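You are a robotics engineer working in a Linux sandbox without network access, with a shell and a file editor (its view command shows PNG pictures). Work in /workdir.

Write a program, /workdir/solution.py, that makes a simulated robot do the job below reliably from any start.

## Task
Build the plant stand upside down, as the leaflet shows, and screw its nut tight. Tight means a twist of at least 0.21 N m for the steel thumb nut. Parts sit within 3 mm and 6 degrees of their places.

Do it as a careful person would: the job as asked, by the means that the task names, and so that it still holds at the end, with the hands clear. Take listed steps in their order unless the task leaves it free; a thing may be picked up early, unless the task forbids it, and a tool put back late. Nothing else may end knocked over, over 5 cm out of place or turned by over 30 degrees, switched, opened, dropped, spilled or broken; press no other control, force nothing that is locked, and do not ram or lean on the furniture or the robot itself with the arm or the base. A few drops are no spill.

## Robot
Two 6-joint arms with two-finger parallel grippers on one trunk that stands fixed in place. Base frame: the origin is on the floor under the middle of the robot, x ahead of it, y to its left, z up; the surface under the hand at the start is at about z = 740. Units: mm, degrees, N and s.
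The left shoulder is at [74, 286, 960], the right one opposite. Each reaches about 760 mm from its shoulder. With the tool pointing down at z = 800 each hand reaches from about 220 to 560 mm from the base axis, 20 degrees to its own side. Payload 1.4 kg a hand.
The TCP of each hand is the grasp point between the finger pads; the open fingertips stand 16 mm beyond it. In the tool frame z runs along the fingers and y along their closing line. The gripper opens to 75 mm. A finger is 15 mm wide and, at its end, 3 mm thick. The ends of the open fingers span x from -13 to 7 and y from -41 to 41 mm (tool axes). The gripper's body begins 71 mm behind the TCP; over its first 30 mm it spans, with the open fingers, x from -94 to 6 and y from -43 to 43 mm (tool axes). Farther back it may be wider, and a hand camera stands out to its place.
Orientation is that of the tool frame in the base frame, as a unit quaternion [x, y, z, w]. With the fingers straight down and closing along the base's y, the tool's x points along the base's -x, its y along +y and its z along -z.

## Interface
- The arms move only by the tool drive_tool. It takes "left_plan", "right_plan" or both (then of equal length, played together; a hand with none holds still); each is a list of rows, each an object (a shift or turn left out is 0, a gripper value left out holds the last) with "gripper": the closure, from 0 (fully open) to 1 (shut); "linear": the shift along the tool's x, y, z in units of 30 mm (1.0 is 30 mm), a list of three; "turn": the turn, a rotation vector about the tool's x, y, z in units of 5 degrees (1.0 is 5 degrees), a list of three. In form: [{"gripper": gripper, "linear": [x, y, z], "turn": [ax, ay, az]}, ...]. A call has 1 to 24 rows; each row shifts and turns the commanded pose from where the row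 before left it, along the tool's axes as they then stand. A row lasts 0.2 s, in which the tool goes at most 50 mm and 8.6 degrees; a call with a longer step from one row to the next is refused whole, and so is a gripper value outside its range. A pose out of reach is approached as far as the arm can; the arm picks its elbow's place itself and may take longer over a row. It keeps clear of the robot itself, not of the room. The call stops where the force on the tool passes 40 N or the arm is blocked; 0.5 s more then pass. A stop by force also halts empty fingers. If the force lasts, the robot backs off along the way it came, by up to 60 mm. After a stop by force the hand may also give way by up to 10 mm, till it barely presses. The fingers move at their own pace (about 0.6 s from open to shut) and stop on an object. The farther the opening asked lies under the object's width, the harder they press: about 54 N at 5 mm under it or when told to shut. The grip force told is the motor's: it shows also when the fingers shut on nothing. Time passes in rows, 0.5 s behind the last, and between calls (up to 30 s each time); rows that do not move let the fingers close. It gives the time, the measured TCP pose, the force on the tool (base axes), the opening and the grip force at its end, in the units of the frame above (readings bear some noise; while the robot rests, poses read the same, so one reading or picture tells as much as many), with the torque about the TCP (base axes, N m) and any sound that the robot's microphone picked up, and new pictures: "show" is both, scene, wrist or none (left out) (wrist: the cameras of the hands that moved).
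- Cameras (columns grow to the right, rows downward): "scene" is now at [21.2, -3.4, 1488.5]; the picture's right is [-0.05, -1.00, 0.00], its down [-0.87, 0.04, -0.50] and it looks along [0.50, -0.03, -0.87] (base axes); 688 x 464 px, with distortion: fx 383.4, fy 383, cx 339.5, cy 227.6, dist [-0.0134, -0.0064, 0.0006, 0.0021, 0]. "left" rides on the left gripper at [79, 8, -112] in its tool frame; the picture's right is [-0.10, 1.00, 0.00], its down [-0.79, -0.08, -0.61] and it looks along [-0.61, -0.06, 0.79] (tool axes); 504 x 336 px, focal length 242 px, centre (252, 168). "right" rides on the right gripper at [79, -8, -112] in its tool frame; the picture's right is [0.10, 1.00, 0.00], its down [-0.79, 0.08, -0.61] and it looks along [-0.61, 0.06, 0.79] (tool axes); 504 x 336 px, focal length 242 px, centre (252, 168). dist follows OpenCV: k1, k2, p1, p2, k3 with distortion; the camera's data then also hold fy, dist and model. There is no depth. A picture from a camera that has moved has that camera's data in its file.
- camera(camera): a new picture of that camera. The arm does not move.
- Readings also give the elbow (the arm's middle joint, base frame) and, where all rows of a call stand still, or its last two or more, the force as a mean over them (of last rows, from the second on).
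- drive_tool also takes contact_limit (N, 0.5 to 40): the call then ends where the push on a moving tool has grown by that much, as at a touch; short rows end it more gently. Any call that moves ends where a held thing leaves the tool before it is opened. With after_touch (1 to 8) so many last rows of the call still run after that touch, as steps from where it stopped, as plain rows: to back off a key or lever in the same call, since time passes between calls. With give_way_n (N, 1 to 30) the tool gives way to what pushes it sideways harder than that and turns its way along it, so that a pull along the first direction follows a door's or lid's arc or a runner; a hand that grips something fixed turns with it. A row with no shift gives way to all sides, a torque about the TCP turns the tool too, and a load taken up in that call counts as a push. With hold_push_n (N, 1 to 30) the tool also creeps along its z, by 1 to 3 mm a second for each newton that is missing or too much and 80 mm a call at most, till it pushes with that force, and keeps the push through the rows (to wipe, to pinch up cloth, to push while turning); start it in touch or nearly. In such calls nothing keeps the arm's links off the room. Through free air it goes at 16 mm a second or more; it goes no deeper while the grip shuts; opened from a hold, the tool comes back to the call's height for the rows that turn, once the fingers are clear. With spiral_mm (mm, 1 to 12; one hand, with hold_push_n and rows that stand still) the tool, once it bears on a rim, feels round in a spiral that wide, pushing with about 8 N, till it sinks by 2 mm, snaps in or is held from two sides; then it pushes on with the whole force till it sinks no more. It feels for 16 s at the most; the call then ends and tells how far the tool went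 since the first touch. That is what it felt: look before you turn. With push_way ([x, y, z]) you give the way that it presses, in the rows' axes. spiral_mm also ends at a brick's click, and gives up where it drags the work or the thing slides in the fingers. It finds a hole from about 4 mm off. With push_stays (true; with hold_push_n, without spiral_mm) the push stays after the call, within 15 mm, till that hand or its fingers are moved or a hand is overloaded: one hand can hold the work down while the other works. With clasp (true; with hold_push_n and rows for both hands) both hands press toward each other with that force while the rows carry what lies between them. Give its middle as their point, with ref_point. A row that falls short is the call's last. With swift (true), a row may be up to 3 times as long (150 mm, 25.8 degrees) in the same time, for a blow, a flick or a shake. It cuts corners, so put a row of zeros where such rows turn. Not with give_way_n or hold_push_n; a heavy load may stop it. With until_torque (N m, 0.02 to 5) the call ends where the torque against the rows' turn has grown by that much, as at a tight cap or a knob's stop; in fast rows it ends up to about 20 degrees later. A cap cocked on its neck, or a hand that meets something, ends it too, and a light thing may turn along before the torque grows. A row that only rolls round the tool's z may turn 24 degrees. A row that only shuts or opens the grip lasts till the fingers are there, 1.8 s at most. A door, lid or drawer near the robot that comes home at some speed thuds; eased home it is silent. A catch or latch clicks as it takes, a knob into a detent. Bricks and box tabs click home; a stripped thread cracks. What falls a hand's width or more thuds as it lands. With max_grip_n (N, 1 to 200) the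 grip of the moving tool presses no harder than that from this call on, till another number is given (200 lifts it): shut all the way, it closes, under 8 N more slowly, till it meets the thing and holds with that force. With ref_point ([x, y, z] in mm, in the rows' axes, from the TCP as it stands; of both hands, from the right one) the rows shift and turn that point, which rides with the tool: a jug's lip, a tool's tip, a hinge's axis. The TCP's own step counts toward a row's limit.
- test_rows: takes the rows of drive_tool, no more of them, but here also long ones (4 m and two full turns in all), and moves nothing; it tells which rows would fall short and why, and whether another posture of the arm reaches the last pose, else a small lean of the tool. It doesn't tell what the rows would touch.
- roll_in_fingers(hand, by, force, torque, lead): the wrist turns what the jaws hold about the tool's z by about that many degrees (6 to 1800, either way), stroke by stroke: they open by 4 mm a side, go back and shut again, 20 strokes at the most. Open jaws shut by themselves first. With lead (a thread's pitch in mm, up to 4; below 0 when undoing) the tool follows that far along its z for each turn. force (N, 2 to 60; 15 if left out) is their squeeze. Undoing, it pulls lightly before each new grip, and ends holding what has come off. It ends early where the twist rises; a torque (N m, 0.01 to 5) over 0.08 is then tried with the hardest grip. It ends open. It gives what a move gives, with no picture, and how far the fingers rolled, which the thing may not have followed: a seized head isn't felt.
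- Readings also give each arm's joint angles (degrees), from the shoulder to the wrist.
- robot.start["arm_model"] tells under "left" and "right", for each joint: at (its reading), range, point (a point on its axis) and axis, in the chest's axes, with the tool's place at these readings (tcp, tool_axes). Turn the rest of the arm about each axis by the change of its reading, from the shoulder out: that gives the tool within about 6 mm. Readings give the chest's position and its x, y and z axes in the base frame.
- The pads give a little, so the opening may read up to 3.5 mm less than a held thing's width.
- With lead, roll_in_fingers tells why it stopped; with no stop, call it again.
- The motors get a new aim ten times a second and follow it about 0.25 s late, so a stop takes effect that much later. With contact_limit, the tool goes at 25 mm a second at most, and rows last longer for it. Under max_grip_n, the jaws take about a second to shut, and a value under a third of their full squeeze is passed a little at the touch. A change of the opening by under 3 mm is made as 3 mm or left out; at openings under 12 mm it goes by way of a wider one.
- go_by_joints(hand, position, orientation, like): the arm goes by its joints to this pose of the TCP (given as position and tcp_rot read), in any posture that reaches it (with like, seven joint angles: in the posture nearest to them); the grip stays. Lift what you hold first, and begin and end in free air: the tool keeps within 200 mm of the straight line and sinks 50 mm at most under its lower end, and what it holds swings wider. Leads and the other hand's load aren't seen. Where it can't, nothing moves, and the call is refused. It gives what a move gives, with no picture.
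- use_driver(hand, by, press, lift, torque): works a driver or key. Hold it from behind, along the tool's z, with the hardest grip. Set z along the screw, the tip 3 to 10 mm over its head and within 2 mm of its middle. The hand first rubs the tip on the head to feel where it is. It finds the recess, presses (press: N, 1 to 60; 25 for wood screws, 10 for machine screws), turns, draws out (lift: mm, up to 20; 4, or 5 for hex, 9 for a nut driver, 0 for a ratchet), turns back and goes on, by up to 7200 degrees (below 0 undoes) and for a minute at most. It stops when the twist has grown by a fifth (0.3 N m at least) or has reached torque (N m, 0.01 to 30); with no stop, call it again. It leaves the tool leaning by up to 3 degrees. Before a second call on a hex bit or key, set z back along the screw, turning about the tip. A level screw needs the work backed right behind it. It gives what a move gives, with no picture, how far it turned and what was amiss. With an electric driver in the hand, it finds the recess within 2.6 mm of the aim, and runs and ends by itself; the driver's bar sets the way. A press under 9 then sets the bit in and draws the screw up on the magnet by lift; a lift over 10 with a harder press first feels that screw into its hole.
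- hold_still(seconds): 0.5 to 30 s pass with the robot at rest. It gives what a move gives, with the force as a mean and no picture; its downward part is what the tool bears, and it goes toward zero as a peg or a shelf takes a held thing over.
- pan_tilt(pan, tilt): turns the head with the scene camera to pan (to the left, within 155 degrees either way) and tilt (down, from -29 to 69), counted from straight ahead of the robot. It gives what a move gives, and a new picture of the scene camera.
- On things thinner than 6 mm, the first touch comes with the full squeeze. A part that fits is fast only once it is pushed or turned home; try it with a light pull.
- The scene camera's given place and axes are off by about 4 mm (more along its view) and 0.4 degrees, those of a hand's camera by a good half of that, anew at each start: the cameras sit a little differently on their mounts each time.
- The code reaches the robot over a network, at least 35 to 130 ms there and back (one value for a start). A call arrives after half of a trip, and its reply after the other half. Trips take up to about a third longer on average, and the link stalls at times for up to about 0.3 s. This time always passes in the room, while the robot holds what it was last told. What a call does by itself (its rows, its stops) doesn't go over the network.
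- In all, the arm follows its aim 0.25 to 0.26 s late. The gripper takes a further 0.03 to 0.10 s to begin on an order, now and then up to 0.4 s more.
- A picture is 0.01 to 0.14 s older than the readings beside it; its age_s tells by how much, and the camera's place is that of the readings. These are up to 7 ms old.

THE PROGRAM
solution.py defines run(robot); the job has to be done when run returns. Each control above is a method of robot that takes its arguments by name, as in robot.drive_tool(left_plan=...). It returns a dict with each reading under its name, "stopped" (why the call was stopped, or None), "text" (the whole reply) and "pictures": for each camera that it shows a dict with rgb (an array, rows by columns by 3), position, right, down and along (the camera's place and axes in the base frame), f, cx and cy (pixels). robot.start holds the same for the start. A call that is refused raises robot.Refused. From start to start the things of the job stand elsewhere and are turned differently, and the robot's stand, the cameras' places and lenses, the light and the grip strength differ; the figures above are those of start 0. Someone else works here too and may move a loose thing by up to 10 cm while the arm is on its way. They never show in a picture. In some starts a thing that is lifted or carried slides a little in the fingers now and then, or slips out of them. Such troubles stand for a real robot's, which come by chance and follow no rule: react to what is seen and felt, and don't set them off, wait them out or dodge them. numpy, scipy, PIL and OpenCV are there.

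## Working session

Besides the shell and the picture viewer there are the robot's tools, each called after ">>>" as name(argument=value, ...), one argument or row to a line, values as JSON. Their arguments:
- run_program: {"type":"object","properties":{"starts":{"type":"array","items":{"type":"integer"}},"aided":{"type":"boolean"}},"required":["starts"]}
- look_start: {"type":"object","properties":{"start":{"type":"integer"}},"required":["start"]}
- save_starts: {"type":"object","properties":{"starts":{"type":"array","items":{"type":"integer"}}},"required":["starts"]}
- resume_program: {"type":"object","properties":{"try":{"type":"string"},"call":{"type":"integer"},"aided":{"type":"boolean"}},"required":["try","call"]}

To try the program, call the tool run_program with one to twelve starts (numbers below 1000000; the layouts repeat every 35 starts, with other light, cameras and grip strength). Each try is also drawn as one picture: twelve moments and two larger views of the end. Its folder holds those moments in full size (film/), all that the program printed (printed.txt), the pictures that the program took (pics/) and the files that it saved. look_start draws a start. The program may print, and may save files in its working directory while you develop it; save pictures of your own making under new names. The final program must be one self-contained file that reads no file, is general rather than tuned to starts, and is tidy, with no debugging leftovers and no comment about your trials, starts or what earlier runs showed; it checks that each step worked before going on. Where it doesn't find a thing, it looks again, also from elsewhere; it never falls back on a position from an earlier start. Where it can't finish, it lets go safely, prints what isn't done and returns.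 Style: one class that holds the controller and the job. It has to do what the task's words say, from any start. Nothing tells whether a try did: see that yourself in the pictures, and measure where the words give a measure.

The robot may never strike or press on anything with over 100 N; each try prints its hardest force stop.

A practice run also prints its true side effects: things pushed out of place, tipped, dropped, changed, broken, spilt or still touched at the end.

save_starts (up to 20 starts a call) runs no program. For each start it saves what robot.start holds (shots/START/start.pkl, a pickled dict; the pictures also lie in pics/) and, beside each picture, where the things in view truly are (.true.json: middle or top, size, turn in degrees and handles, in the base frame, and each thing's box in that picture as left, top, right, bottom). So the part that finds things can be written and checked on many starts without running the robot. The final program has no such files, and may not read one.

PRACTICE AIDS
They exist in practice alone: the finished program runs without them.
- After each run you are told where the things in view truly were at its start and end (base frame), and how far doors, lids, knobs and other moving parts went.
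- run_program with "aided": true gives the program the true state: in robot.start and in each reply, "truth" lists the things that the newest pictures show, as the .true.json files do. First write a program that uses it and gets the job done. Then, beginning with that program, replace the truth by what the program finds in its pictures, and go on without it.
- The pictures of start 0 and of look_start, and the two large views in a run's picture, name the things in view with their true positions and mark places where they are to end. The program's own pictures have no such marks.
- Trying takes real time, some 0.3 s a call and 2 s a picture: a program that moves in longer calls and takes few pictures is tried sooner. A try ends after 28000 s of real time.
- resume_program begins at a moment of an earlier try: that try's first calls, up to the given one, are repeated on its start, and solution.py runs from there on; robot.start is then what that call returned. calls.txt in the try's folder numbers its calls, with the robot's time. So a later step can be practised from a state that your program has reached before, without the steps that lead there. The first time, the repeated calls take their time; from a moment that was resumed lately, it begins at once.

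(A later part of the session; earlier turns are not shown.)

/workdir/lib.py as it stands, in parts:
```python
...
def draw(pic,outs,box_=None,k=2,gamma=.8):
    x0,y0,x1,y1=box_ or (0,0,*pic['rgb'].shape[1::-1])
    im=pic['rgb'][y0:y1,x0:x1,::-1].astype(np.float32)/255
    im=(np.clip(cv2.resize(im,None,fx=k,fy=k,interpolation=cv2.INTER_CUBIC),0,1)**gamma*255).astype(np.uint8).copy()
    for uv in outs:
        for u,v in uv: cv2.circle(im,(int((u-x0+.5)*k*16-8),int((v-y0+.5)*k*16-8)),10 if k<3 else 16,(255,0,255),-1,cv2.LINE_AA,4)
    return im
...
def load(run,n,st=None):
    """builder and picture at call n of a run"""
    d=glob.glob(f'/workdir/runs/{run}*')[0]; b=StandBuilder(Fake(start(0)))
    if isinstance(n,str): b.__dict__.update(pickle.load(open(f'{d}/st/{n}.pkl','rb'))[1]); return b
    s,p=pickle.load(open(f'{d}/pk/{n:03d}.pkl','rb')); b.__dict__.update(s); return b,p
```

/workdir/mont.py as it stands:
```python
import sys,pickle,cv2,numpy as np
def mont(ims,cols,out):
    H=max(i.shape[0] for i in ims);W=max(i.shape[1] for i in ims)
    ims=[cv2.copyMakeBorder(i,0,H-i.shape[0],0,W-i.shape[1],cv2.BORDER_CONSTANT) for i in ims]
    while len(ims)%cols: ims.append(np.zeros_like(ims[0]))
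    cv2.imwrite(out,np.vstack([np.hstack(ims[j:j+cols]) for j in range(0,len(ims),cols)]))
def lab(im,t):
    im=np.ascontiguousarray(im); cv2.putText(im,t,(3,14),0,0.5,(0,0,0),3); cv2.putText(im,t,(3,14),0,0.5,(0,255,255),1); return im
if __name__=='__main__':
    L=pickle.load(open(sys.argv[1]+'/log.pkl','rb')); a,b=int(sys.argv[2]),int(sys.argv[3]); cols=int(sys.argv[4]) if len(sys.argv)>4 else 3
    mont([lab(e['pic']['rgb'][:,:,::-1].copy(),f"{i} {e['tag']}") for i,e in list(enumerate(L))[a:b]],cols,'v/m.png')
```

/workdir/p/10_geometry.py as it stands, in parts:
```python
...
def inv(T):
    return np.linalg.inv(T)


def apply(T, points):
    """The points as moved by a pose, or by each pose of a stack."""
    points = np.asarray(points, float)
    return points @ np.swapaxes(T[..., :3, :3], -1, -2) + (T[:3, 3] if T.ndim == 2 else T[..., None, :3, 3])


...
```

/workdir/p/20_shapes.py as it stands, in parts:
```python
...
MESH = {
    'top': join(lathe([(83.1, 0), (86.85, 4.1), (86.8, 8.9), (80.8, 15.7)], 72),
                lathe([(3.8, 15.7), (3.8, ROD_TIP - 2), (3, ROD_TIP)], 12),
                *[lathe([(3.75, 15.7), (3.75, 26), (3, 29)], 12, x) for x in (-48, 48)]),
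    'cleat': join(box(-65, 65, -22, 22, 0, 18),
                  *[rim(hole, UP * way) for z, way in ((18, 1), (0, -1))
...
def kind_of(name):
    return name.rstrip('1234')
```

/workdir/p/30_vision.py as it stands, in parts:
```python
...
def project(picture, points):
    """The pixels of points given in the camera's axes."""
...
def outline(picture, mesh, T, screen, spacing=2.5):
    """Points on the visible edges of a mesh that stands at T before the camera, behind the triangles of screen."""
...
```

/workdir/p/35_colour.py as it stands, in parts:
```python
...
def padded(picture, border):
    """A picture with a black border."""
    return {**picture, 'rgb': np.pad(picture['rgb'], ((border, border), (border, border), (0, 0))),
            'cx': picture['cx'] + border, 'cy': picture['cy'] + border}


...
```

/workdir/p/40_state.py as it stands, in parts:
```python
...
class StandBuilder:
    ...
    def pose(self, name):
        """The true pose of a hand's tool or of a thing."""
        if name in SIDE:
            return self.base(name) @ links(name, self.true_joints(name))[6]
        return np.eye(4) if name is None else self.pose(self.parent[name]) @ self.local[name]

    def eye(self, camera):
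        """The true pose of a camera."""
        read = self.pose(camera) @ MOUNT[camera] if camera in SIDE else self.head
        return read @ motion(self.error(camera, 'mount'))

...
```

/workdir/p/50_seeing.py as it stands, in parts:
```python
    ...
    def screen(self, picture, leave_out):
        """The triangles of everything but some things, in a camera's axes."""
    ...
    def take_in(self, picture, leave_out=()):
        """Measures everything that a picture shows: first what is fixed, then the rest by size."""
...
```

```bash
cd /workdir; export OMP_NUM_THREADS=1 OPENBLAS_NUM_THREADS=1
cat > z2.py <<'E'
from lib import *
# z2.py RUN NAME point(x,y,z) radius scale N... : zoom with and without overlay round a point of a part
run,name=sys.argv[1:3]; pt=eval(sys.argv[3]); r=int(sys.argv[4]); k=int(sys.argv[5]); A=[];B=[]
for n in sys.argv[6:]:
    b,p=load(run,int(n)); b.take_in(p); v=inv(b.eye(p['camera'])); c=project(p,apply(v@b.pose(name),pt)).astype(int)+80
    q=padded(p,80); bx=(c[0]-r,c[1]-r,c[0]+r,c[1]+r)
    outs=[outline(p,MESH[kind_of(m)],v@b.pose(m),b.screen(p,[m]),2)['pixels']+80 for m in b.local]
    A.append(lab(draw(q,[],bx,k,.6),n)); B.append(draw(q,outs,bx,k,.6))
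mont(A+B,len(A),'v/m.png')
E
python z2.py 031_start72 leg3 "(-5,0,0)" 40 4 234 235 254 255
```

```text
(no output)
```

View /workdir/v/m.png

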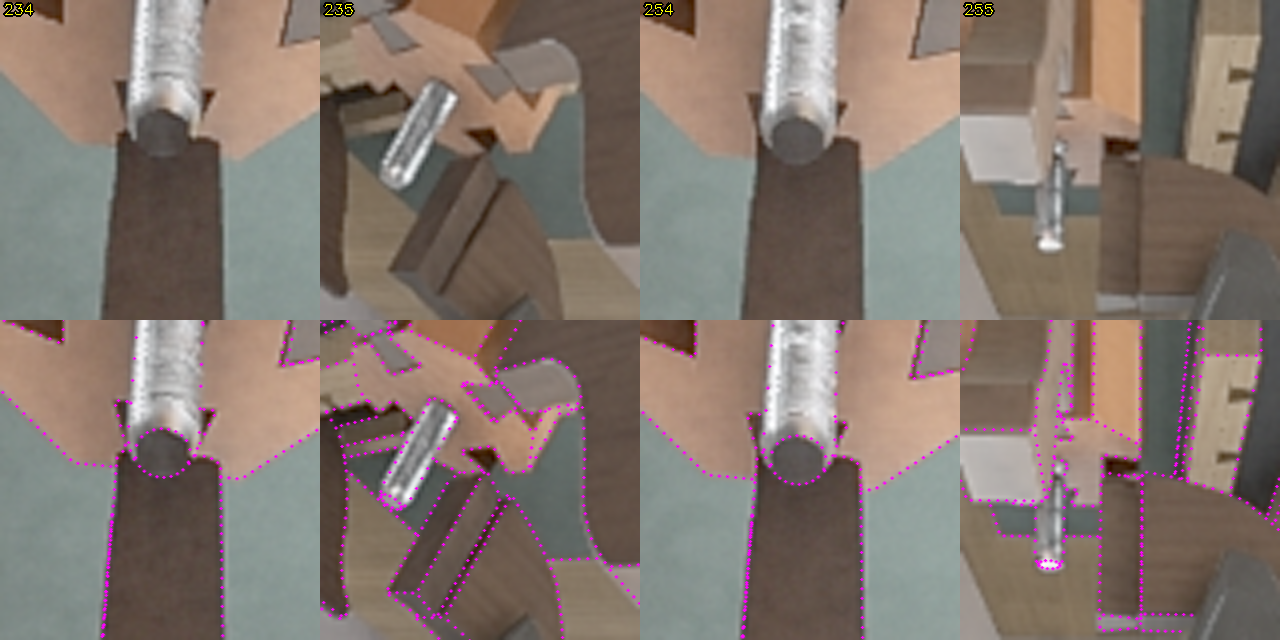

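```bash
cd /workdir; ls; wc -l p/*.py; cat mk.sh; cat dev.py
```

```text
c1.pkl
c1.py
c2.pkl
c2.py
c3.py
c4.py
c5.pkl
c5.py
c6.pkl
c6.py
c7.py
cal.py
dev.py
e1.py
e2.py
e3.py
ed.py
f1.py
g1.py
g2.py
h1.py
h2.py
job.py
k0.py
k1.py
k2.py
k3.py
k4.py
l1.py
lg.sh
lib.py
mk.sh
mont.py
n1.py
o1.pkl
o1.py
o2.py
o3.py
o4.py
ov.py
p
pics
plot.py
runs
s1.py
s2.py
s3.py
shapefit.py
shots
solution.py
src
start0
t1.py
t2.py
t3.py
t4.py
t5.py
t6.py
t6.txt
t7.py
t8.py
truth.py
v
x1.py
x2.py
x3.py
x4.py
x5.py
x6.py
x7.py
z2.py
zo.py
zoom.py
   206 p/10_geometry.py
   203 p/20_shapes.py
    66 p/25_hand.py
   160 p/30_vision.py
   121 p/35_colour.py
    72 p/37_grasps.py
   175 p/40_state.py
   247 p/50_seeing.py
   226 p/60_moving.py
   138 p/70_planning.py
   329 p/80_job.py
    97 p/85_nut.py
     3 p/90_run.py
  2043 total
#!/bin/bash
# mk.sh [resume.pkl|-] [stop tag|-] [extra file]: development build of solution.py
cd /workdir; r=${1:--}; t=${2:--}
(cat p/[1-8]*.py; echo; [ $r = - ] && echo "RESUME=None" || echo "RESUME='/workdir/$r'"; echo "STOP='$t'"; cat dev.py $3) > solution.py
python -m pyflakes solution.py 2>/dev/null; python -c "import ast;ast.parse(open('solution.py').read())"
[ $r = - ] || python -c "import pickle;print('call',pickle.load(open('$r','rb'))[0])"

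# ======== development wrapper
import os, pickle, time, traceback, sys
sys.path.insert(0,'/workdir')
np.set_printoptions(precision=1,suppress=True,linewidth=200)
LOG=open('log.txt','w',buffering=1)
class Counted:
    def __init__(s,robot): s.r=robot; s.start=robot.start; s.n=0; s.Refused=robot.Refused; s.clock=0
    def __getattr__(s,k):
        def f(**a):
            s.n+=1; r=getattr(s.r,k)(**a); s.clock=r.get('clock',s.clock)
            t=[l for l in r.get('text','').split('\n') if l and not any(l.startswith(p) for p in('clock','left_','right_','chest','head','right joints','left joints'))]
            if k!='camera' and t: LOG.write(f'   [{s.n}] {k}: {" | ".join(t)[:330]}\n')
            return r
        return f
def tw(T): return twist(T)*[1,1,1,57.3,57.3,57.3]
class Dev(StandBuilder):
    def say(s,*a): LOG.write(f'[{s.robot.n} {s.robot.clock:.0f}s] '+' '.join(str(x) for x in a)+'\n')
    def dump(s): return {k:v for k,v in s.__dict__.items() if k not in('robot','reply')}|{'reply':{k:v for k,v in s.reply.items() if k!='pictures'}}
    def mark(s,tag):
        os.makedirs('st',exist_ok=True); pickle.dump((s.robot.n,s.dump()),open(f'st/{tag}.pkl','wb')); s.say('MARK',tag)
        if tag==STOP: raise KeyboardInterrupt
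    def note(s,camera,picture):
        p=super().note(camera,picture); os.makedirs('pk',exist_ok=True)
        pickle.dump((s.dump(),p),open(f'pk/{s.robot.n:03d}.pkl','wb')); return p
    def fit(s,picture,name,*a):
        f=super().fit(picture,name,*a)
        if f and f['length']>=12: picture.setdefault('notes',[]).append(f"{'WIDE-' if a else ''}{name}:{f['support']:.2f}/{f['length']:.0f}/{f['surprise']:.0f}")
        return f
    def slid(s,p,name,e):
        notes=list(p.get('notes',[])); before=s.local[name]; r=super().slid(p,name,e); p['notes']=notes
        if r: s.say('SLID',name,p['camera'],tw(shift(z=-8)@s.local[name]@inv(before)@shift(z=8)))
        return r
    def shot(s,p,suffix=''):
        v=inv(s.eye(p['camera'])); im=cv2.resize((255*(p['rgb'][:,:,::-1]/255.)**.8).astype(np.uint8),None,fx=2,fy=2,interpolation=cv2.INTER_CUBIC)
        for n in s.local:
            for u,w in outline(p,MESH[kind_of(n)],v@s.pose(n),s.screen(p,[n]),4)['pixels']: cv2.circle(im,(int((u+.5)*32-8),int((w+.5)*32-8)),12,(0,0,255) if n in s.missed else (255,0,255),-1,cv2.LINE_AA,4)
        os.makedirs('ov',exist_ok=True); cv2.imwrite(f'ov/{s.robot.n:03d}.jpg',im,[1,88])
    def take_in(s,p,leave_out=()):
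        super().take_in(p,leave_out); s.shot(p); h=p['camera']
        s.say('look',h,f'doubt {s.doubt(h):.1f}' if h in SIDE else '',' '.join(p.pop('notes',[])),'MISSED '+','.join(s.missed) if s.missed else ''); return p
    def find(s,p,name):
        ok=super().find(p,name); s.shot(p)
        s.say('find',name,ok,*((s.pose(name)[:3,3],f'yaw {heading(s.pose(name)):.0f} tilt {tilt(s.pose(name)):.0f}') if ok else ()),' '.join(p.pop('notes',[]))); return ok
    def travel(s,h,T):
        ok=super().travel(h,T)
        if not ok: s.say('TRAVEL FAILED',h,T[:3,3])
        return ok
    def take(s,name,h,G,w):
        s.say('take',name,h,f'lean {180-tilt(G):.0f}',G[:3,3]); ok=super().take(name,h,G,w); s.say(' took',ok,f'gap {s.opening(h)}',tw(inv(G)@inv(s.local[name])) if ok else ''); return ok
    def move_stand(s,T):
        s.say('move stand',s.pose('top')[:3,3],f"{heading(s.pose('top')):.0f} ->",T[:3,3],f'{heading(T):.0f}'); super().move_stand(T); s.say(' stand at',s.pose('top')[:3,3],f"{heading(s.pose('top')):.0f}")
    def enter(s,name,seat,gate,*a):
        s.trace=(name,seat,gate); ok=super().enter(name,seat,gate,*a); s.say('enter',name,ok); return ok
    def drive(s,h,path,free=True,push=0.,**k):
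        s.info=dict(free=free,push=np.ravel(push)[-1],load=s.load(h),trim=s.trim[h].copy()); return super().drive(h,path,free,push,**k)
    def let_go(s,*a): s.trace=None; return super().let_go(*a)
    def send(s,h,rows,travel,**k):
        push=round(float(getattr(s,'info',{}).get('push',0)),1); aim=s.aim[h]; ok=super().send(h,rows,travel,**k); r=s.reply
        with open('sends.pkl','ab') as f: pickle.dump(dict(n=s.robot.n,hand=h,aim=aim,ok=ok,k=k,q=s.joints[h],want=s.wanted[h],way=s.way[h],F=r[h+'_ft_force'],M=r[h+'_ft_torque'],held=s.held(h),clock=r['clock'],gap=s.opening(h),info=s.__dict__.pop('info',None)),f)
        if getattr(s,'trace',None) and s.parent[s.trace[0]]==h:
            name,seat,gate=s.trace; at=inv(s.pose(SEATS[kind_of(name)][0])@seat@shift(z=gate))
            s.say('   at',tw(at@s.pose(name)),'want',tw(at@s.goal(h)@s.local[name])[:3],'push',push)
        return ok
def run(robot):
    if RESUME:
        b=Dev(Counted(type('R',(),{'start':pickle.load(open('/workdir/shots/0/start.pkl','rb')),'Refused':0})()))
        n,d=pickle.load(open(RESUME,'rb')); b.__dict__.update(d); b.robot=Counted(robot); b.robot.n=n; b.trace=None
    else: b=Dev(Counted(robot))
    t=time.time()
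    try: MAIN(b)
    except KeyboardInterrupt: pass
    except Exception: LOG.write(traceback.format_exc()); print(traceback.format_exc()[-500:])
    b.say('END',b.fitted); print('fitted',b.fitted,f'real {time.time()-t:.0f}s cpu {time.process_time():.0f}s')
def MAIN(b): b.build()
```

```bash
cd /workdir; cat p/10_geometry.py p/20_shapes.py p/25_hand.py
```

```text
"""Builds the plant stand upside down and screws its nut tight.

The parts are found by colour and measured by fitting their outlines to the edges in the pictures.
One Kalman filter holds the parts' places together with the errors of the arms and the cameras.
Poses are 4 x 4 matrices in mm. Angles are degrees, except in twists (shift, then rotation vector).
"""
import heapq

import cv2
import numpy as np
from scipy.spatial.transform import Rotation


# ---------------------------------------------------------------- poses

def unit(v):
    v = np.asarray(v, float)
    return v / (np.linalg.norm(v, axis=-1, keepdims=True) + 1e-12)


def identity(shape=()):
    return np.broadcast_to(np.eye(4), shape + (4, 4)).copy()


def shift(x=0.0, y=0.0, z=0.0):
    T = identity(np.broadcast(x, y, z).shape)
    T[..., 0, 3], T[..., 1, 3], T[..., 2, 3] = x, y, z
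    return T


def turn(axis, angle):
    angle = np.radians(angle)
    i, j = (axis + 1) % 3, (axis + 2) % 3
    T = identity(np.shape(angle))
    T[..., i, i] = T[..., j, j] = np.cos(angle)
    T[..., j, i], T[..., i, j] = np.sin(angle), -np.sin(angle)
    return T


def rx(angle):
    return turn(0, angle)


def ry(angle):
    return turn(1, angle)


def rz(angle):
    return turn(2, angle)


def frame(rotation, position=(0, 0, 0)):
    T = np.eye(4)
    T[:3, :3], T[:3, 3] = rotation, position
    return T


def inv(T):
    return np.linalg.inv(T)


def apply(T, points):
    """The points as moved by a pose, or by each pose of a stack."""
    points = np.asarray(points, float)
    return points @ np.swapaxes(T[..., :3, :3], -1, -2) + (T[:3, 3] if T.ndim == 2 else T[..., None, :3, 3])


def motion(step):
    return frame(cv2.Rodrigues(np.asarray(step[3:], float))[0], step[:3])


def twist(T):
    return np.r_[T[:3, 3], Rotation.from_matrix(T[:3, :3]).as_rotvec()]


def adjoint(T):
    """Carries a twist from the axes of T to the axes that T is given in."""
    R = T[:3, :3]
    return np.block([[R, np.cross(T[:3, 3], R.T).T], [np.zeros((3, 3)), R]])


def spread(mm, degrees):
    """The covariance of a twist with these standard deviations (one for all three axes, or one each)."""
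    return np.diag(np.r_[np.broadcast_to(mm, 3), np.radians(np.broadcast_to(degrees, 3))] ** 2)


def turned(T, covariance):
    """A covariance given along the outer axes, as seen along the axes of T."""
    R = np.kron(np.eye(2), T[:3, :3])
    return R.T @ covariance @ R


def heading(T):
    return np.degrees(np.arctan2(T[..., 1, 0], T[..., 0, 0]))


def tilt(T):
    return np.degrees(np.arccos(np.clip(T[..., 2, 2], -1, 1)))


def angle_of(T):
    return np.degrees(np.arccos(np.clip((np.trace(T, axis1=-2, axis2=-1) - 2) / 2, -1, 1)))


def wrap(angle, period=360):
    return (angle + period / 2) % period - period / 2


def grid(*axes):
    return [a.ravel() for a in np.meshgrid(*axes, indexing='ij')]


def between(A, B, mm, degrees):
    """Poses on the straight way from A (left out) to B, in steps no longer than given."""
    step = twist(inv(A) @ B)
    count = int(max(np.linalg.norm(step[:3]) / mm, np.degrees(np.linalg.norm(step[3:])) / degrees)) + 1
    return np.array([A @ motion(step * i / count) for i in range(1, count + 1)])


# ---------------------------------------------------------------- arms

SIDE = {'left': 1.0, 'right': -1.0}
OTHER = {'left': 'right', 'right': 'left'}
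DOWN = ry(180)
JOINT_RANGE = np.array([[-148, -88, 25, -88, 2, -118], [173, 118, 175, 88, 178, 118]])
JOINT_PLAY = np.array([0.13, 0, 0, 0, 0.08, 0])
JOINT_DRAG = np.array([0.13, 0.2, 0.2, 0.18, 0.17, 0.17])
JOINT_STIFFNESS = np.array([80, 80, 80, 10, 10, 10])  # N m per radian
MOUNT = {'left': shift(79.5, 7.8, -112.85) @ rz(95.6) @ rx(-37.74),
         'right': shift(79.55, -7.8, -111.2) @ rz(84.43) @ rx(-37.74)}


def shoulder(hand):
    return shift(60, 300 * SIDE[hand], 960)


def links(hand, q):
    """The frames behind the six joints and the tool's frame, for joint angles or a stack of them."""
    s = SIDE[hand]
    q = np.moveaxis(np.asarray(q, float), -1, 0)
    steps = [shoulder(hand) @ rz(-s * q[0]), shift(20) @ ry(q[1]), shift(z=264) @ ry(q[2]),
             shift(-60, 0, 245) @ ry(q[3]), shift(z=74) @ rx(-s * q[4]), ry(q[5]),
             shift(44, -166.3 * s) @ rx(90 * s)]
    for i in range(1, 7):
        steps[i] = steps[i - 1] @ steps[i]
    return steps


def screws(hand, q):
    """The twist of the tool, in base axes, for a degree at each joint."""
    s = SIDE[hand]
    axes = [(0, 0, -s), (0, 1, 0), (0, 1, 0), (0, 1, 0), (-s, 0, 0), (0, 1, 0)]
    return np.radians([adjoint(T)[:, 3:] @ axis for T, axis in zip(links(hand, q), axes)]).T


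def bend(hand, q, point, force, torque=(0, 0, 0)):
    """The degrees by which the joints' aims must lead for the tool to exert a force at a point and a torque (N m)."""
    moment = np.cross(apply(links(hand, q)[6], point), force) + 1000 * np.asarray(torque)
    return np.degrees(np.degrees(np.r_[force, moment] @ screws(hand, q)) / 1000 / JOINT_STIFFNESS)


def levers(hand, q):
    """How far the hand stands out from each joint that its weight bends, as a share of the reach."""
    frames = links(hand, q)
    middle = (frames[6] @ shift(-44, 0, -100))[..., :3, 3]
    result = np.zeros(np.shape(q))
    for i in (1, 2, 3):
        result[..., i] = ((middle - frames[i][..., :3, 3]) * frames[0][..., :3, 0]).sum(-1) / 500
    return result


def joints_for(hand, T):
    """The joint angles for a tool pose or a stack of them. Out of reach, the elbow comes out straight."""
    s = SIDE[hand]
    x, z = T[..., :3, 0], T[..., :3, 2]
    wrist = T[..., :3, 3] - 166.3 * z - 44 * x - shoulder(hand)[:3, 3]
    bearing = np.arctan2(wrist[..., 1], wrist[..., 0])
    plane = rz(np.degrees(bearing))
    outward, across = plane[..., :3, 0], plane[..., :3, 1]
    pitch = (np.arctan2((z * outward).sum(-1), z[..., 2]) + np.pi / 4) % (2 * np.pi) - np.pi / 4
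    q5 = np.arccos(np.clip(-s * (z * across).sum(-1), -1, 1))
    r = np.hypot(wrist[..., 0], wrist[..., 1]) - 20 - 74 * np.sin(pitch)
    h = wrist[..., 2] - 74 * np.cos(pitch)
    upper, fore = 264.0, np.hypot(60, 245)
    bend = np.arccos(np.clip((r * r + h * h - upper ** 2 - fore ** 2) / (2 * upper * fore), -1, 1))
    q2 = np.arctan2(r, h) - np.arctan2(fore * np.sin(bend), upper + fore * np.cos(bend))
    q3 = bend + np.arctan2(60, 245)
    plain = (plane @ ry(np.degrees(pitch)))[..., :3, 0]
    q6 = -s * np.arctan2((np.cross(plain, x) * z).sum(-1), (plain * x).sum(-1))
    return np.degrees(np.stack([-s * bearing, q2, q3, pitch - q2 - q3, q5, q6], -1))


def joint_room(q):
    """Degrees left to the nearest end of a joint's range."""
    return np.minimum(q - JOINT_RANGE[0], JOINT_RANGE[1] - q).min(-1)


def tool_reading(reply, hand):
    return frame(Rotation.from_quat(reply[hand + '_tcp_rot']).as_matrix(), reply[hand + '_position'])


def camera_reading(picture):
    axes = np.array([picture['right'], picture['down'], picture['along']], float).T
    return frame(Rotation.from_matrix(axes).as_matrix(), picture['position'])


# ---------------------------------------------------------------- shapes
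# A mesh holds edges, the normals of the two faces at each edge, and triangles.
# A solid is a box with rounded upright edges: its pose, its half sizes and the rounding.

def loft(rings):
    """A closed mesh through rings of equally many points."""
    V = np.asarray(rings, float)
    following = np.roll(V, -1, 1)
    caps = [-np.cross(V[0], following[0]).sum(0), np.cross(V[-1], following[-1]).sum(0)]
    if caps[1] @ (V[-1] - V[-2]).mean(0) < caps[0] @ (V[1] - V[0]).mean(0):
        return loft(V[:, ::-1])

    def capped(middle, first, last):
        return np.concatenate([np.broadcast_to(first, V[:1].shape), middle, np.broadcast_to(last, V[:1].shape)])

    def rows(*sets):
        return np.concatenate([np.stack(s, 2).reshape(-1, len(s), 3) for s in sets])

    N = unit(capped(np.cross(following[1:] - V[:-1], V[1:] - following[:-1]), *caps))
    W = capped(V, V[0].mean(0), V[-1].mean(0))
    X = np.roll(W, -1, 1)
    return {'edges': rows((V, following), (V[:-1], V[1:])),
            'normals': rows((N[:-1], N[1:]), (np.roll(N[1:-1], 1, 1), N[1:-1])),
            'faces': rows((W[1:-1], X[1:-1], X[2:]), (W[:-2], X[1:-1], W[1:-1]))}


def ring(radius, z, count=12, x=0.0):
    a = np.arange(count) * 2 * np.pi / count
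    radius *= 1 + (np.pi / count) ** 2 / 3
    return np.c_[x + radius * np.cos(a), radius * np.sin(a), np.full(count, z)]


def rectangle(x0, x1, y0, y1, z):
    return np.array([[x1, y1, z], [x0, y1, z], [x0, y0, z], [x1, y0, z]], float)


def square(half, z):
    return rectangle(-half, half, -half, half, z)


def lathe(profile, count=24, x=0.0):
    return loft([ring(radius, z, count, x) for radius, z in profile])


def box(x0, x1, y0, y1, z0, z1):
    return loft([rectangle(x0, x1, y0, y1, z) for z in (z0, z1)])


def rim(points, normal, closed=True):
    """The rim of a hole in a face with this normal."""
    edges = np.stack([points, np.roll(points, -1, 0)], 1).astype(float)[:None if closed else -1]
    return {'edges': edges, 'normals': np.tile([normal, np.zeros(3)], (len(edges), 1, 1)),
            'faces': np.zeros((0, 3, 3))}


def join(*meshes):
    return {key: np.concatenate([mesh[key] for mesh in meshes]) for key in meshes[0]}


def placed(T, mesh):
    return {'edges': apply(T, mesh['edges']), 'normals': mesh['normals'] @ T[:3, :3].T,
            'faces': apply(T, mesh['faces'])}


def skin(mesh, spacing):
    """Points about this far apart all over a mesh, its corners first."""
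    weights = np.array([(i, j, 14 - i - j) for i in range(15) for j in range(15 - i)]) / 14
    points = np.concatenate([mesh['faces'].reshape(-1, 3), (weights @ mesh['faces']).reshape(-1, 3)])
    return points[np.unique(np.round(points / spacing), axis=0, return_index=True)[1]]


def block(x0, x1, y0, y1, z0, z1, rounding=0.0, pose=np.eye(4)):
    return (pose @ shift((x0 + x1) / 2, (y0 + y1) / 2, (z0 + z1) / 2),
            np.array([x1 - x0, y1 - y0, z1 - z0]) / 2, rounding)


def post(radius, z0, z1, x=0.0, pose=np.eye(4)):
    return block(x - radius, x + radius, -radius, radius, z0, z1, radius, pose)


def corners(solid):
    """The lower and the upper ring of a solid."""
    pose, half, rounding = solid
    angle = np.radians(np.arange(16) * 22.5 + 11.25 if rounding else np.arange(4) * 90 + 45)
    around = np.c_[np.cos(angle), np.sin(angle)]
    around = np.sign(around) * (half[:2] - rounding) + around * rounding
    return apply(pose, [np.c_[around, np.full(len(around), z)] for z in (-half[2], half[2])])


def distance(points, solids, far=60.0):
    """The signed distance of each point from the nearest solid, or far if that is less."""
    result = np.full(len(points), far, float)
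    x, y, z = np.ascontiguousarray(points.T)
    for pose, half, rounding in solids:
        (cx, cy, cz), (ex, ey, ez) = pose[:3, 3], np.abs(pose[:3, :3]) @ half + far
        near = np.flatnonzero(np.abs(z - cz) < ez)
        near = near[(np.abs(x[near] - cx) < ex) & (np.abs(y[near] - cy) < ey)]
        out = np.abs((points[near] - pose[:3, 3]) @ pose[:3, :3]) - half + [rounding, rounding, 0]
        side = signed_length(out[:, 0], out[:, 1]) - rounding
        result[near] = np.minimum(result[near], signed_length(side, out[:, 2]))
    return result


def signed_length(a, b):
    return np.hypot(np.maximum(a, 0), np.maximum(b, 0)) + np.minimum(np.maximum(a, b), 0)


# ---------------------------------------------------------------- the kit
# Each thing's frame lies in the middle of its underside. A leg's lies at the foot of its dovetail's
# neck, with x along the leg. The board's lies on its upper face, with x away from the robot.

UP = np.array([0.0, 0.0, 1.0])
BOARD_THICKNESS = 12.0
ROD_TIP = 173.0
LEG_LOWER = [(0, 0), (8.8, 1.6), (17.6, 4.0), (27.1, 7.5), (35.4, 14.6), (44.5, 24.4), (53.1, 38.5),
             (60.3, 53.9), (66.5, 68.4), (74.8, 79.5), (83.9, 87.3), (88.0, 97.3)]
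LEG_UPPER = [(0, 39.2), (6.0, 39.2), (12.1, 39.2), (18.5, 39.7), (24.9, 42.8), (32.9, 49.4), (39.5, 59.0),
             (46.1, 70.3), (52.1, 82.0), (58.0, 90.0), (66.2, 97.3), (74.0, 97.3)]


def pillar_mesh():
    def around(points, z):
        return np.concatenate([apply(rz(90 * k), [(x, y, z) for x, y in points]) for k in range(4)])

    side = [(24.05, -12), (24.05, -3.8), (13.85, -6.9), (13.85, 6.9), (24.05, 3.8), (24.05, 12)]
    head = loft([around([side[0], side[-1]], z) for z in (81, 127)])
    below = head['edges'][:, :, 2].min(1) < 126
    head['edges'], head['normals'] = head['edges'][below], head['normals'][below]
    slot = rim([(24, -3.8, 127), (24, -3.8, 87), (24, 3.8, 87), (24, 3.8, 127)], (1, 0, 0), closed=False)
    tenon = loft([square(10.5, -0.3), square(12, 2.8), square(12, 15.7)])
    shaft = lathe([(19.9, 15.7), (19.9, 21.7), (14, 26.6), (13.4, 33), (14.4, 40), (17.7, 52), (19.3, 64), (15.3, 73),
                   (15.4, 81)])
    return join(head, rim(around(side, 127), UP), *[placed(rz(90 * k), slot) for k in range(4)],
                rim(ring(4.3, 127), UP), rim(ring(4.3, -0.3), -UP), tenon, shaft)


def leg_mesh():
    body = loft([[(a, -6.8, b), (a, 6.8, b), (c, 6.8, d), (c, -6.8, d)] for (a, b), (c, d) in zip(LEG_LOWER, LEG_UPPER)])
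    dovetail = loft([[(0, -neck, z), (0, neck, z), (-length, wide, z), (-length, -wide, z)]
                     for z, neck, wide, length in ((-0.2, 2, 5.4, 9.9), (2.8, 3.5, 6.8, 10.95), (39.5, 3.5, 6.8, 10.95))])
    return join(body, dovetail)


def leg_solids():
    solids = [block(-11, 0, -7, 7, 0, 39.5)]
    for i in range(0, 11, 2):
        (x, z), (a, b), angle = cv2.minAreaRect(np.float32(LEG_LOWER[i:i + 3] + LEG_UPPER[i:i + 3]))
        solids.append(block(-a / 2, a / 2, -7, 7, -b / 2, b / 2, pose=shift(x, 0, z) @ ry(-angle)))
    return solids


def board_mesh():
    ends = rectangle(-160, 160, -400, 400, 0)
    border = np.concatenate([np.linspace(ends[i - 1], ends[i], 10, endpoint=False) for i in range(4)])
    return loft([border - BOARD_THICKNESS * UP, border])


MESH = {
    'top': join(lathe([(83.1, 0), (86.85, 4.1), (86.8, 8.9), (80.8, 15.7)], 72),
                lathe([(3.8, 15.7), (3.8, ROD_TIP - 2), (3, ROD_TIP)], 12),
                *[lathe([(3.75, 15.7), (3.75, 26), (3, 29)], 12, x) for x in (-48, 48)]),
    'cleat': join(box(-65, 65, -22, 22, 0, 18),
                  *[rim(hole, UP * way) for z, way in ((18, 1), (0, -1))
                    for hole in (square(12.2, z), ring(4.25, z, x=48), ring(4.25, z, x=-48))]),
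    'pillar': pillar_mesh(),
    'leg': leg_mesh(),
    'plate': join(lathe([(30, 0), (30, 2.9)], 40), lathe([(10.45, 2.9), (10.45, 12)]), rim(ring(4, 12), UP),
                  rim(ring(4, 0), -UP)),
    'nut': join(lathe([(9.1, 0), (9.1, 4.4)]), lathe([(14.8, 4.4), (14.8, 17.1)], 32), rim(ring(3.7, 17.1), UP),
                rim(ring(4.2, 0), -UP)),
    'board': board_mesh(),
    'rack': join(box(-43, 43, -117, 117, 0, 3.7), box(-39, -14.8, -114, 114, 3.7, 32),
                 box(18.9, 27.5, -114, 114, 3.7, 21.4)),
    'socket': join(box(-45, 45, -45, 45, 0, 4), box(-30, 30, -30, 30, 4, 22), rim(square(12.7, 22), UP)),
}
SOLIDS = {
    'top': [post(86.7, 0, 16), post(3.8, 16, ROD_TIP), post(3.8, 16, 29, 48), post(3.8, 16, 29, -48)],
    'cleat': [block(-65, 65, -22, 22, 0, 18)],
    'pillar': [block(-12, 12, -12, 12, 0, 16), post(19.9, 16, 24), post(14.5, 24, 45), post(18, 45, 81),
               block(-24, 24, -24, 24, 81, 127, 20)],
    'leg': leg_solids(),
    'plate': [post(30, 0, 2.9), post(10.45, 2.9, 12)],
    'nut': [post(9.1, 0, 4.4), post(14.8, 4.4, 17.1)],
    'board': [block(-160, 160, -400, 400, -BOARD_THICKNESS, 0)],
    'rack': [block(-43, 43, -117, 117, 0, 3.7), block(-39, -14.8, -114, 114, 0, 32),
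             block(18.9, 27.5, -114, 114, 0, 21.4)],
    'socket': [block(-45, 45, -45, 45, 0, 4), block(-30, 30, -30, 30, 0, 22)],
}
SKIN = {kind: skin(mesh, 8) for kind, mesh in MESH.items()}
WEIGHT = {'top': 2.8, 'cleat': 0.6, 'pillar': 0.8, 'leg': 0.3, 'plate': 0.9, 'nut': 0.85}
LEGS = ['leg1', 'leg2', 'leg3', 'leg4']
PARTS = ['top', 'cleat', 'pillar', *LEGS, 'plate', 'nut']
HOLDERS = {'rack': shift(-1, -254), 'socket': shift(80, 290)}
IN_RACK = {leg: shift(-14.3, 84 - 56 * i, 9.5) @ ry(0.7) for i, leg in enumerate(LEGS)}
TABLE = block(-900, 900, -1200, 1200, -100, -BOARD_THICKNESS)
BACKDROP = [block(0, 600, y0, y1, 0, 290, pose=shift(x, 0, -BOARD_THICKNESS) @ ry(12))
            for x, y0, y1 in ((192, -900, 240), (300, 240, 450), (215, 450, 1200))]


def kind_of(name):
    return name.rstrip('1234')


# ---------------------------------------------------------------- the robot's body
# A finger's sections, from its tip to its root: z, the two ends in x, and the inner and outer face in y.

FINGER = np.array([(14.5, -5.3, 6.3, 0, 2.4), (1.6, -16.3, 6.3, -0.15, 4.6), (-13.4, -29.8, 6.3, 0.7, 7.5),
                   (-33.4, -47.9, 6.3, 2, 16.1), (-56.4, -86, 6.3, 3.4, 25.5)])
FINGER_BULK = np.array([(16, -11, 7, 0, 3.5), (1.6, -18, 7.3, 0, 5.6), (-13.4, -31, 7.5, 0, 8.7),
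                        (-33.4, -50, 7.5, 0, 17.5), (-56.4, -90, 7.5, 0, 27), (-70, -90, 7.5, 0, 28)])
FULL_OPENING = 75.0
PALM = block(-94, 8, -50, 50, -100, -57)
MOTOR = post(33, -200, -100, -44)
STALK = block(-15, 85, -10, 10, -140, -122)
ARM_SOLIDS = [post(48, -110, 45), post(48, -45, 305), block(-98, 35, -42, 42, -35, 275, 35), post(42, -35, 112)]
ARM_BALLS = [(1, 50, [(0, 0, 130), (0, 0, 200), (0, 0, 264)]),
             (2, 48, [(-45, 0, 30), (-60, 0, 85), (-60, 0, 140), (-60, 0, 195), (-60, 0, 245)]),
             (3, 45, [(0, 0, 37), (0, 0, 74)])]
TRUNK = [block(-200, 150, -426, 426, 700, 856), post(32, 856, 1500, -59)]
HAND_BALLS = np.array([(x, y * side, z, radius) for side in (1, -1) for x, y, z, radius in
                       ((-5, 33, -5, 27), (-9, 45, -57, 31), (-72, 45, -63, 32), (83, 5, -125, 26))]
                      + [(-44, 0, -131, 40), (-53, 0, -186, 40)])


def finger_mesh(opening, side, sections):
    return loft([rectangle(x0, x1, side * (opening / 2 + inner), side * (opening / 2 + outer), z)
                 for z, x0, x1, inner, outer in sections])


def fingers_mesh(opening, sections):
    return join(finger_mesh(opening, 1, sections), finger_mesh(opening, -1, sections))


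def lens_solid(hand):
    return block(-14, 14, -14, 14, -24, 2, pose=MOUNT[hand])


def finger_solids(opening):
    return [block(root[1], root[2], *sorted((s * opening / 2, s * (opening / 2 + root[4]))), root[0], tip[0])
            for tip, root in zip(FINGER_BULK, FINGER_BULK[1:]) for s in (1, -1)]


def moved_solids(T, solids):
    return [(T @ pose, half, rounding) for pose, half, rounding in solids]


def faces_of(solids):
    return np.concatenate([loft(corners(solid))['faces'] for solid in solids])


FINGER_SKIN = np.r_[rectangle(-11, 7, 0, 3.5, 16), skin(finger_mesh(0, 1, FINGER_BULK), 8)]
BODY_SKIN = {hand: skin({'faces': faces_of([PALM, MOTOR, STALK, lens_solid(hand)])}, 13) for hand in SIDE}


def hand_skin(hand, opening):
    finger = FINGER_SKIN + [0, opening / 2, 0]
    return np.r_[finger, finger * [1, -1, 1], BODY_SKIN[hand]]


def body_room(hand, q):
    """For each row of joint readings: how far the hand is from where the robot stops it short of its own body."""
    frames = links(hand, q)
    balls = apply(frames[6], HAND_BALLS[:, :3])
    fixed = distance(balls.reshape(-1, 3), TRUNK + [post(41, -110, 20, pose=shoulder(hand))], 90).reshape(len(q), -1)
    on_arm = apply(inv(frames[1]) @ frames[6], HAND_BALLS[:, :3])
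    upper_arm = np.linalg.norm(on_arm - np.clip(on_arm[..., 2:], 0, 264) * UP, axis=2) - 38
    return (np.minimum(fixed, upper_arm) - HAND_BALLS[:, 3]).min(1)
```

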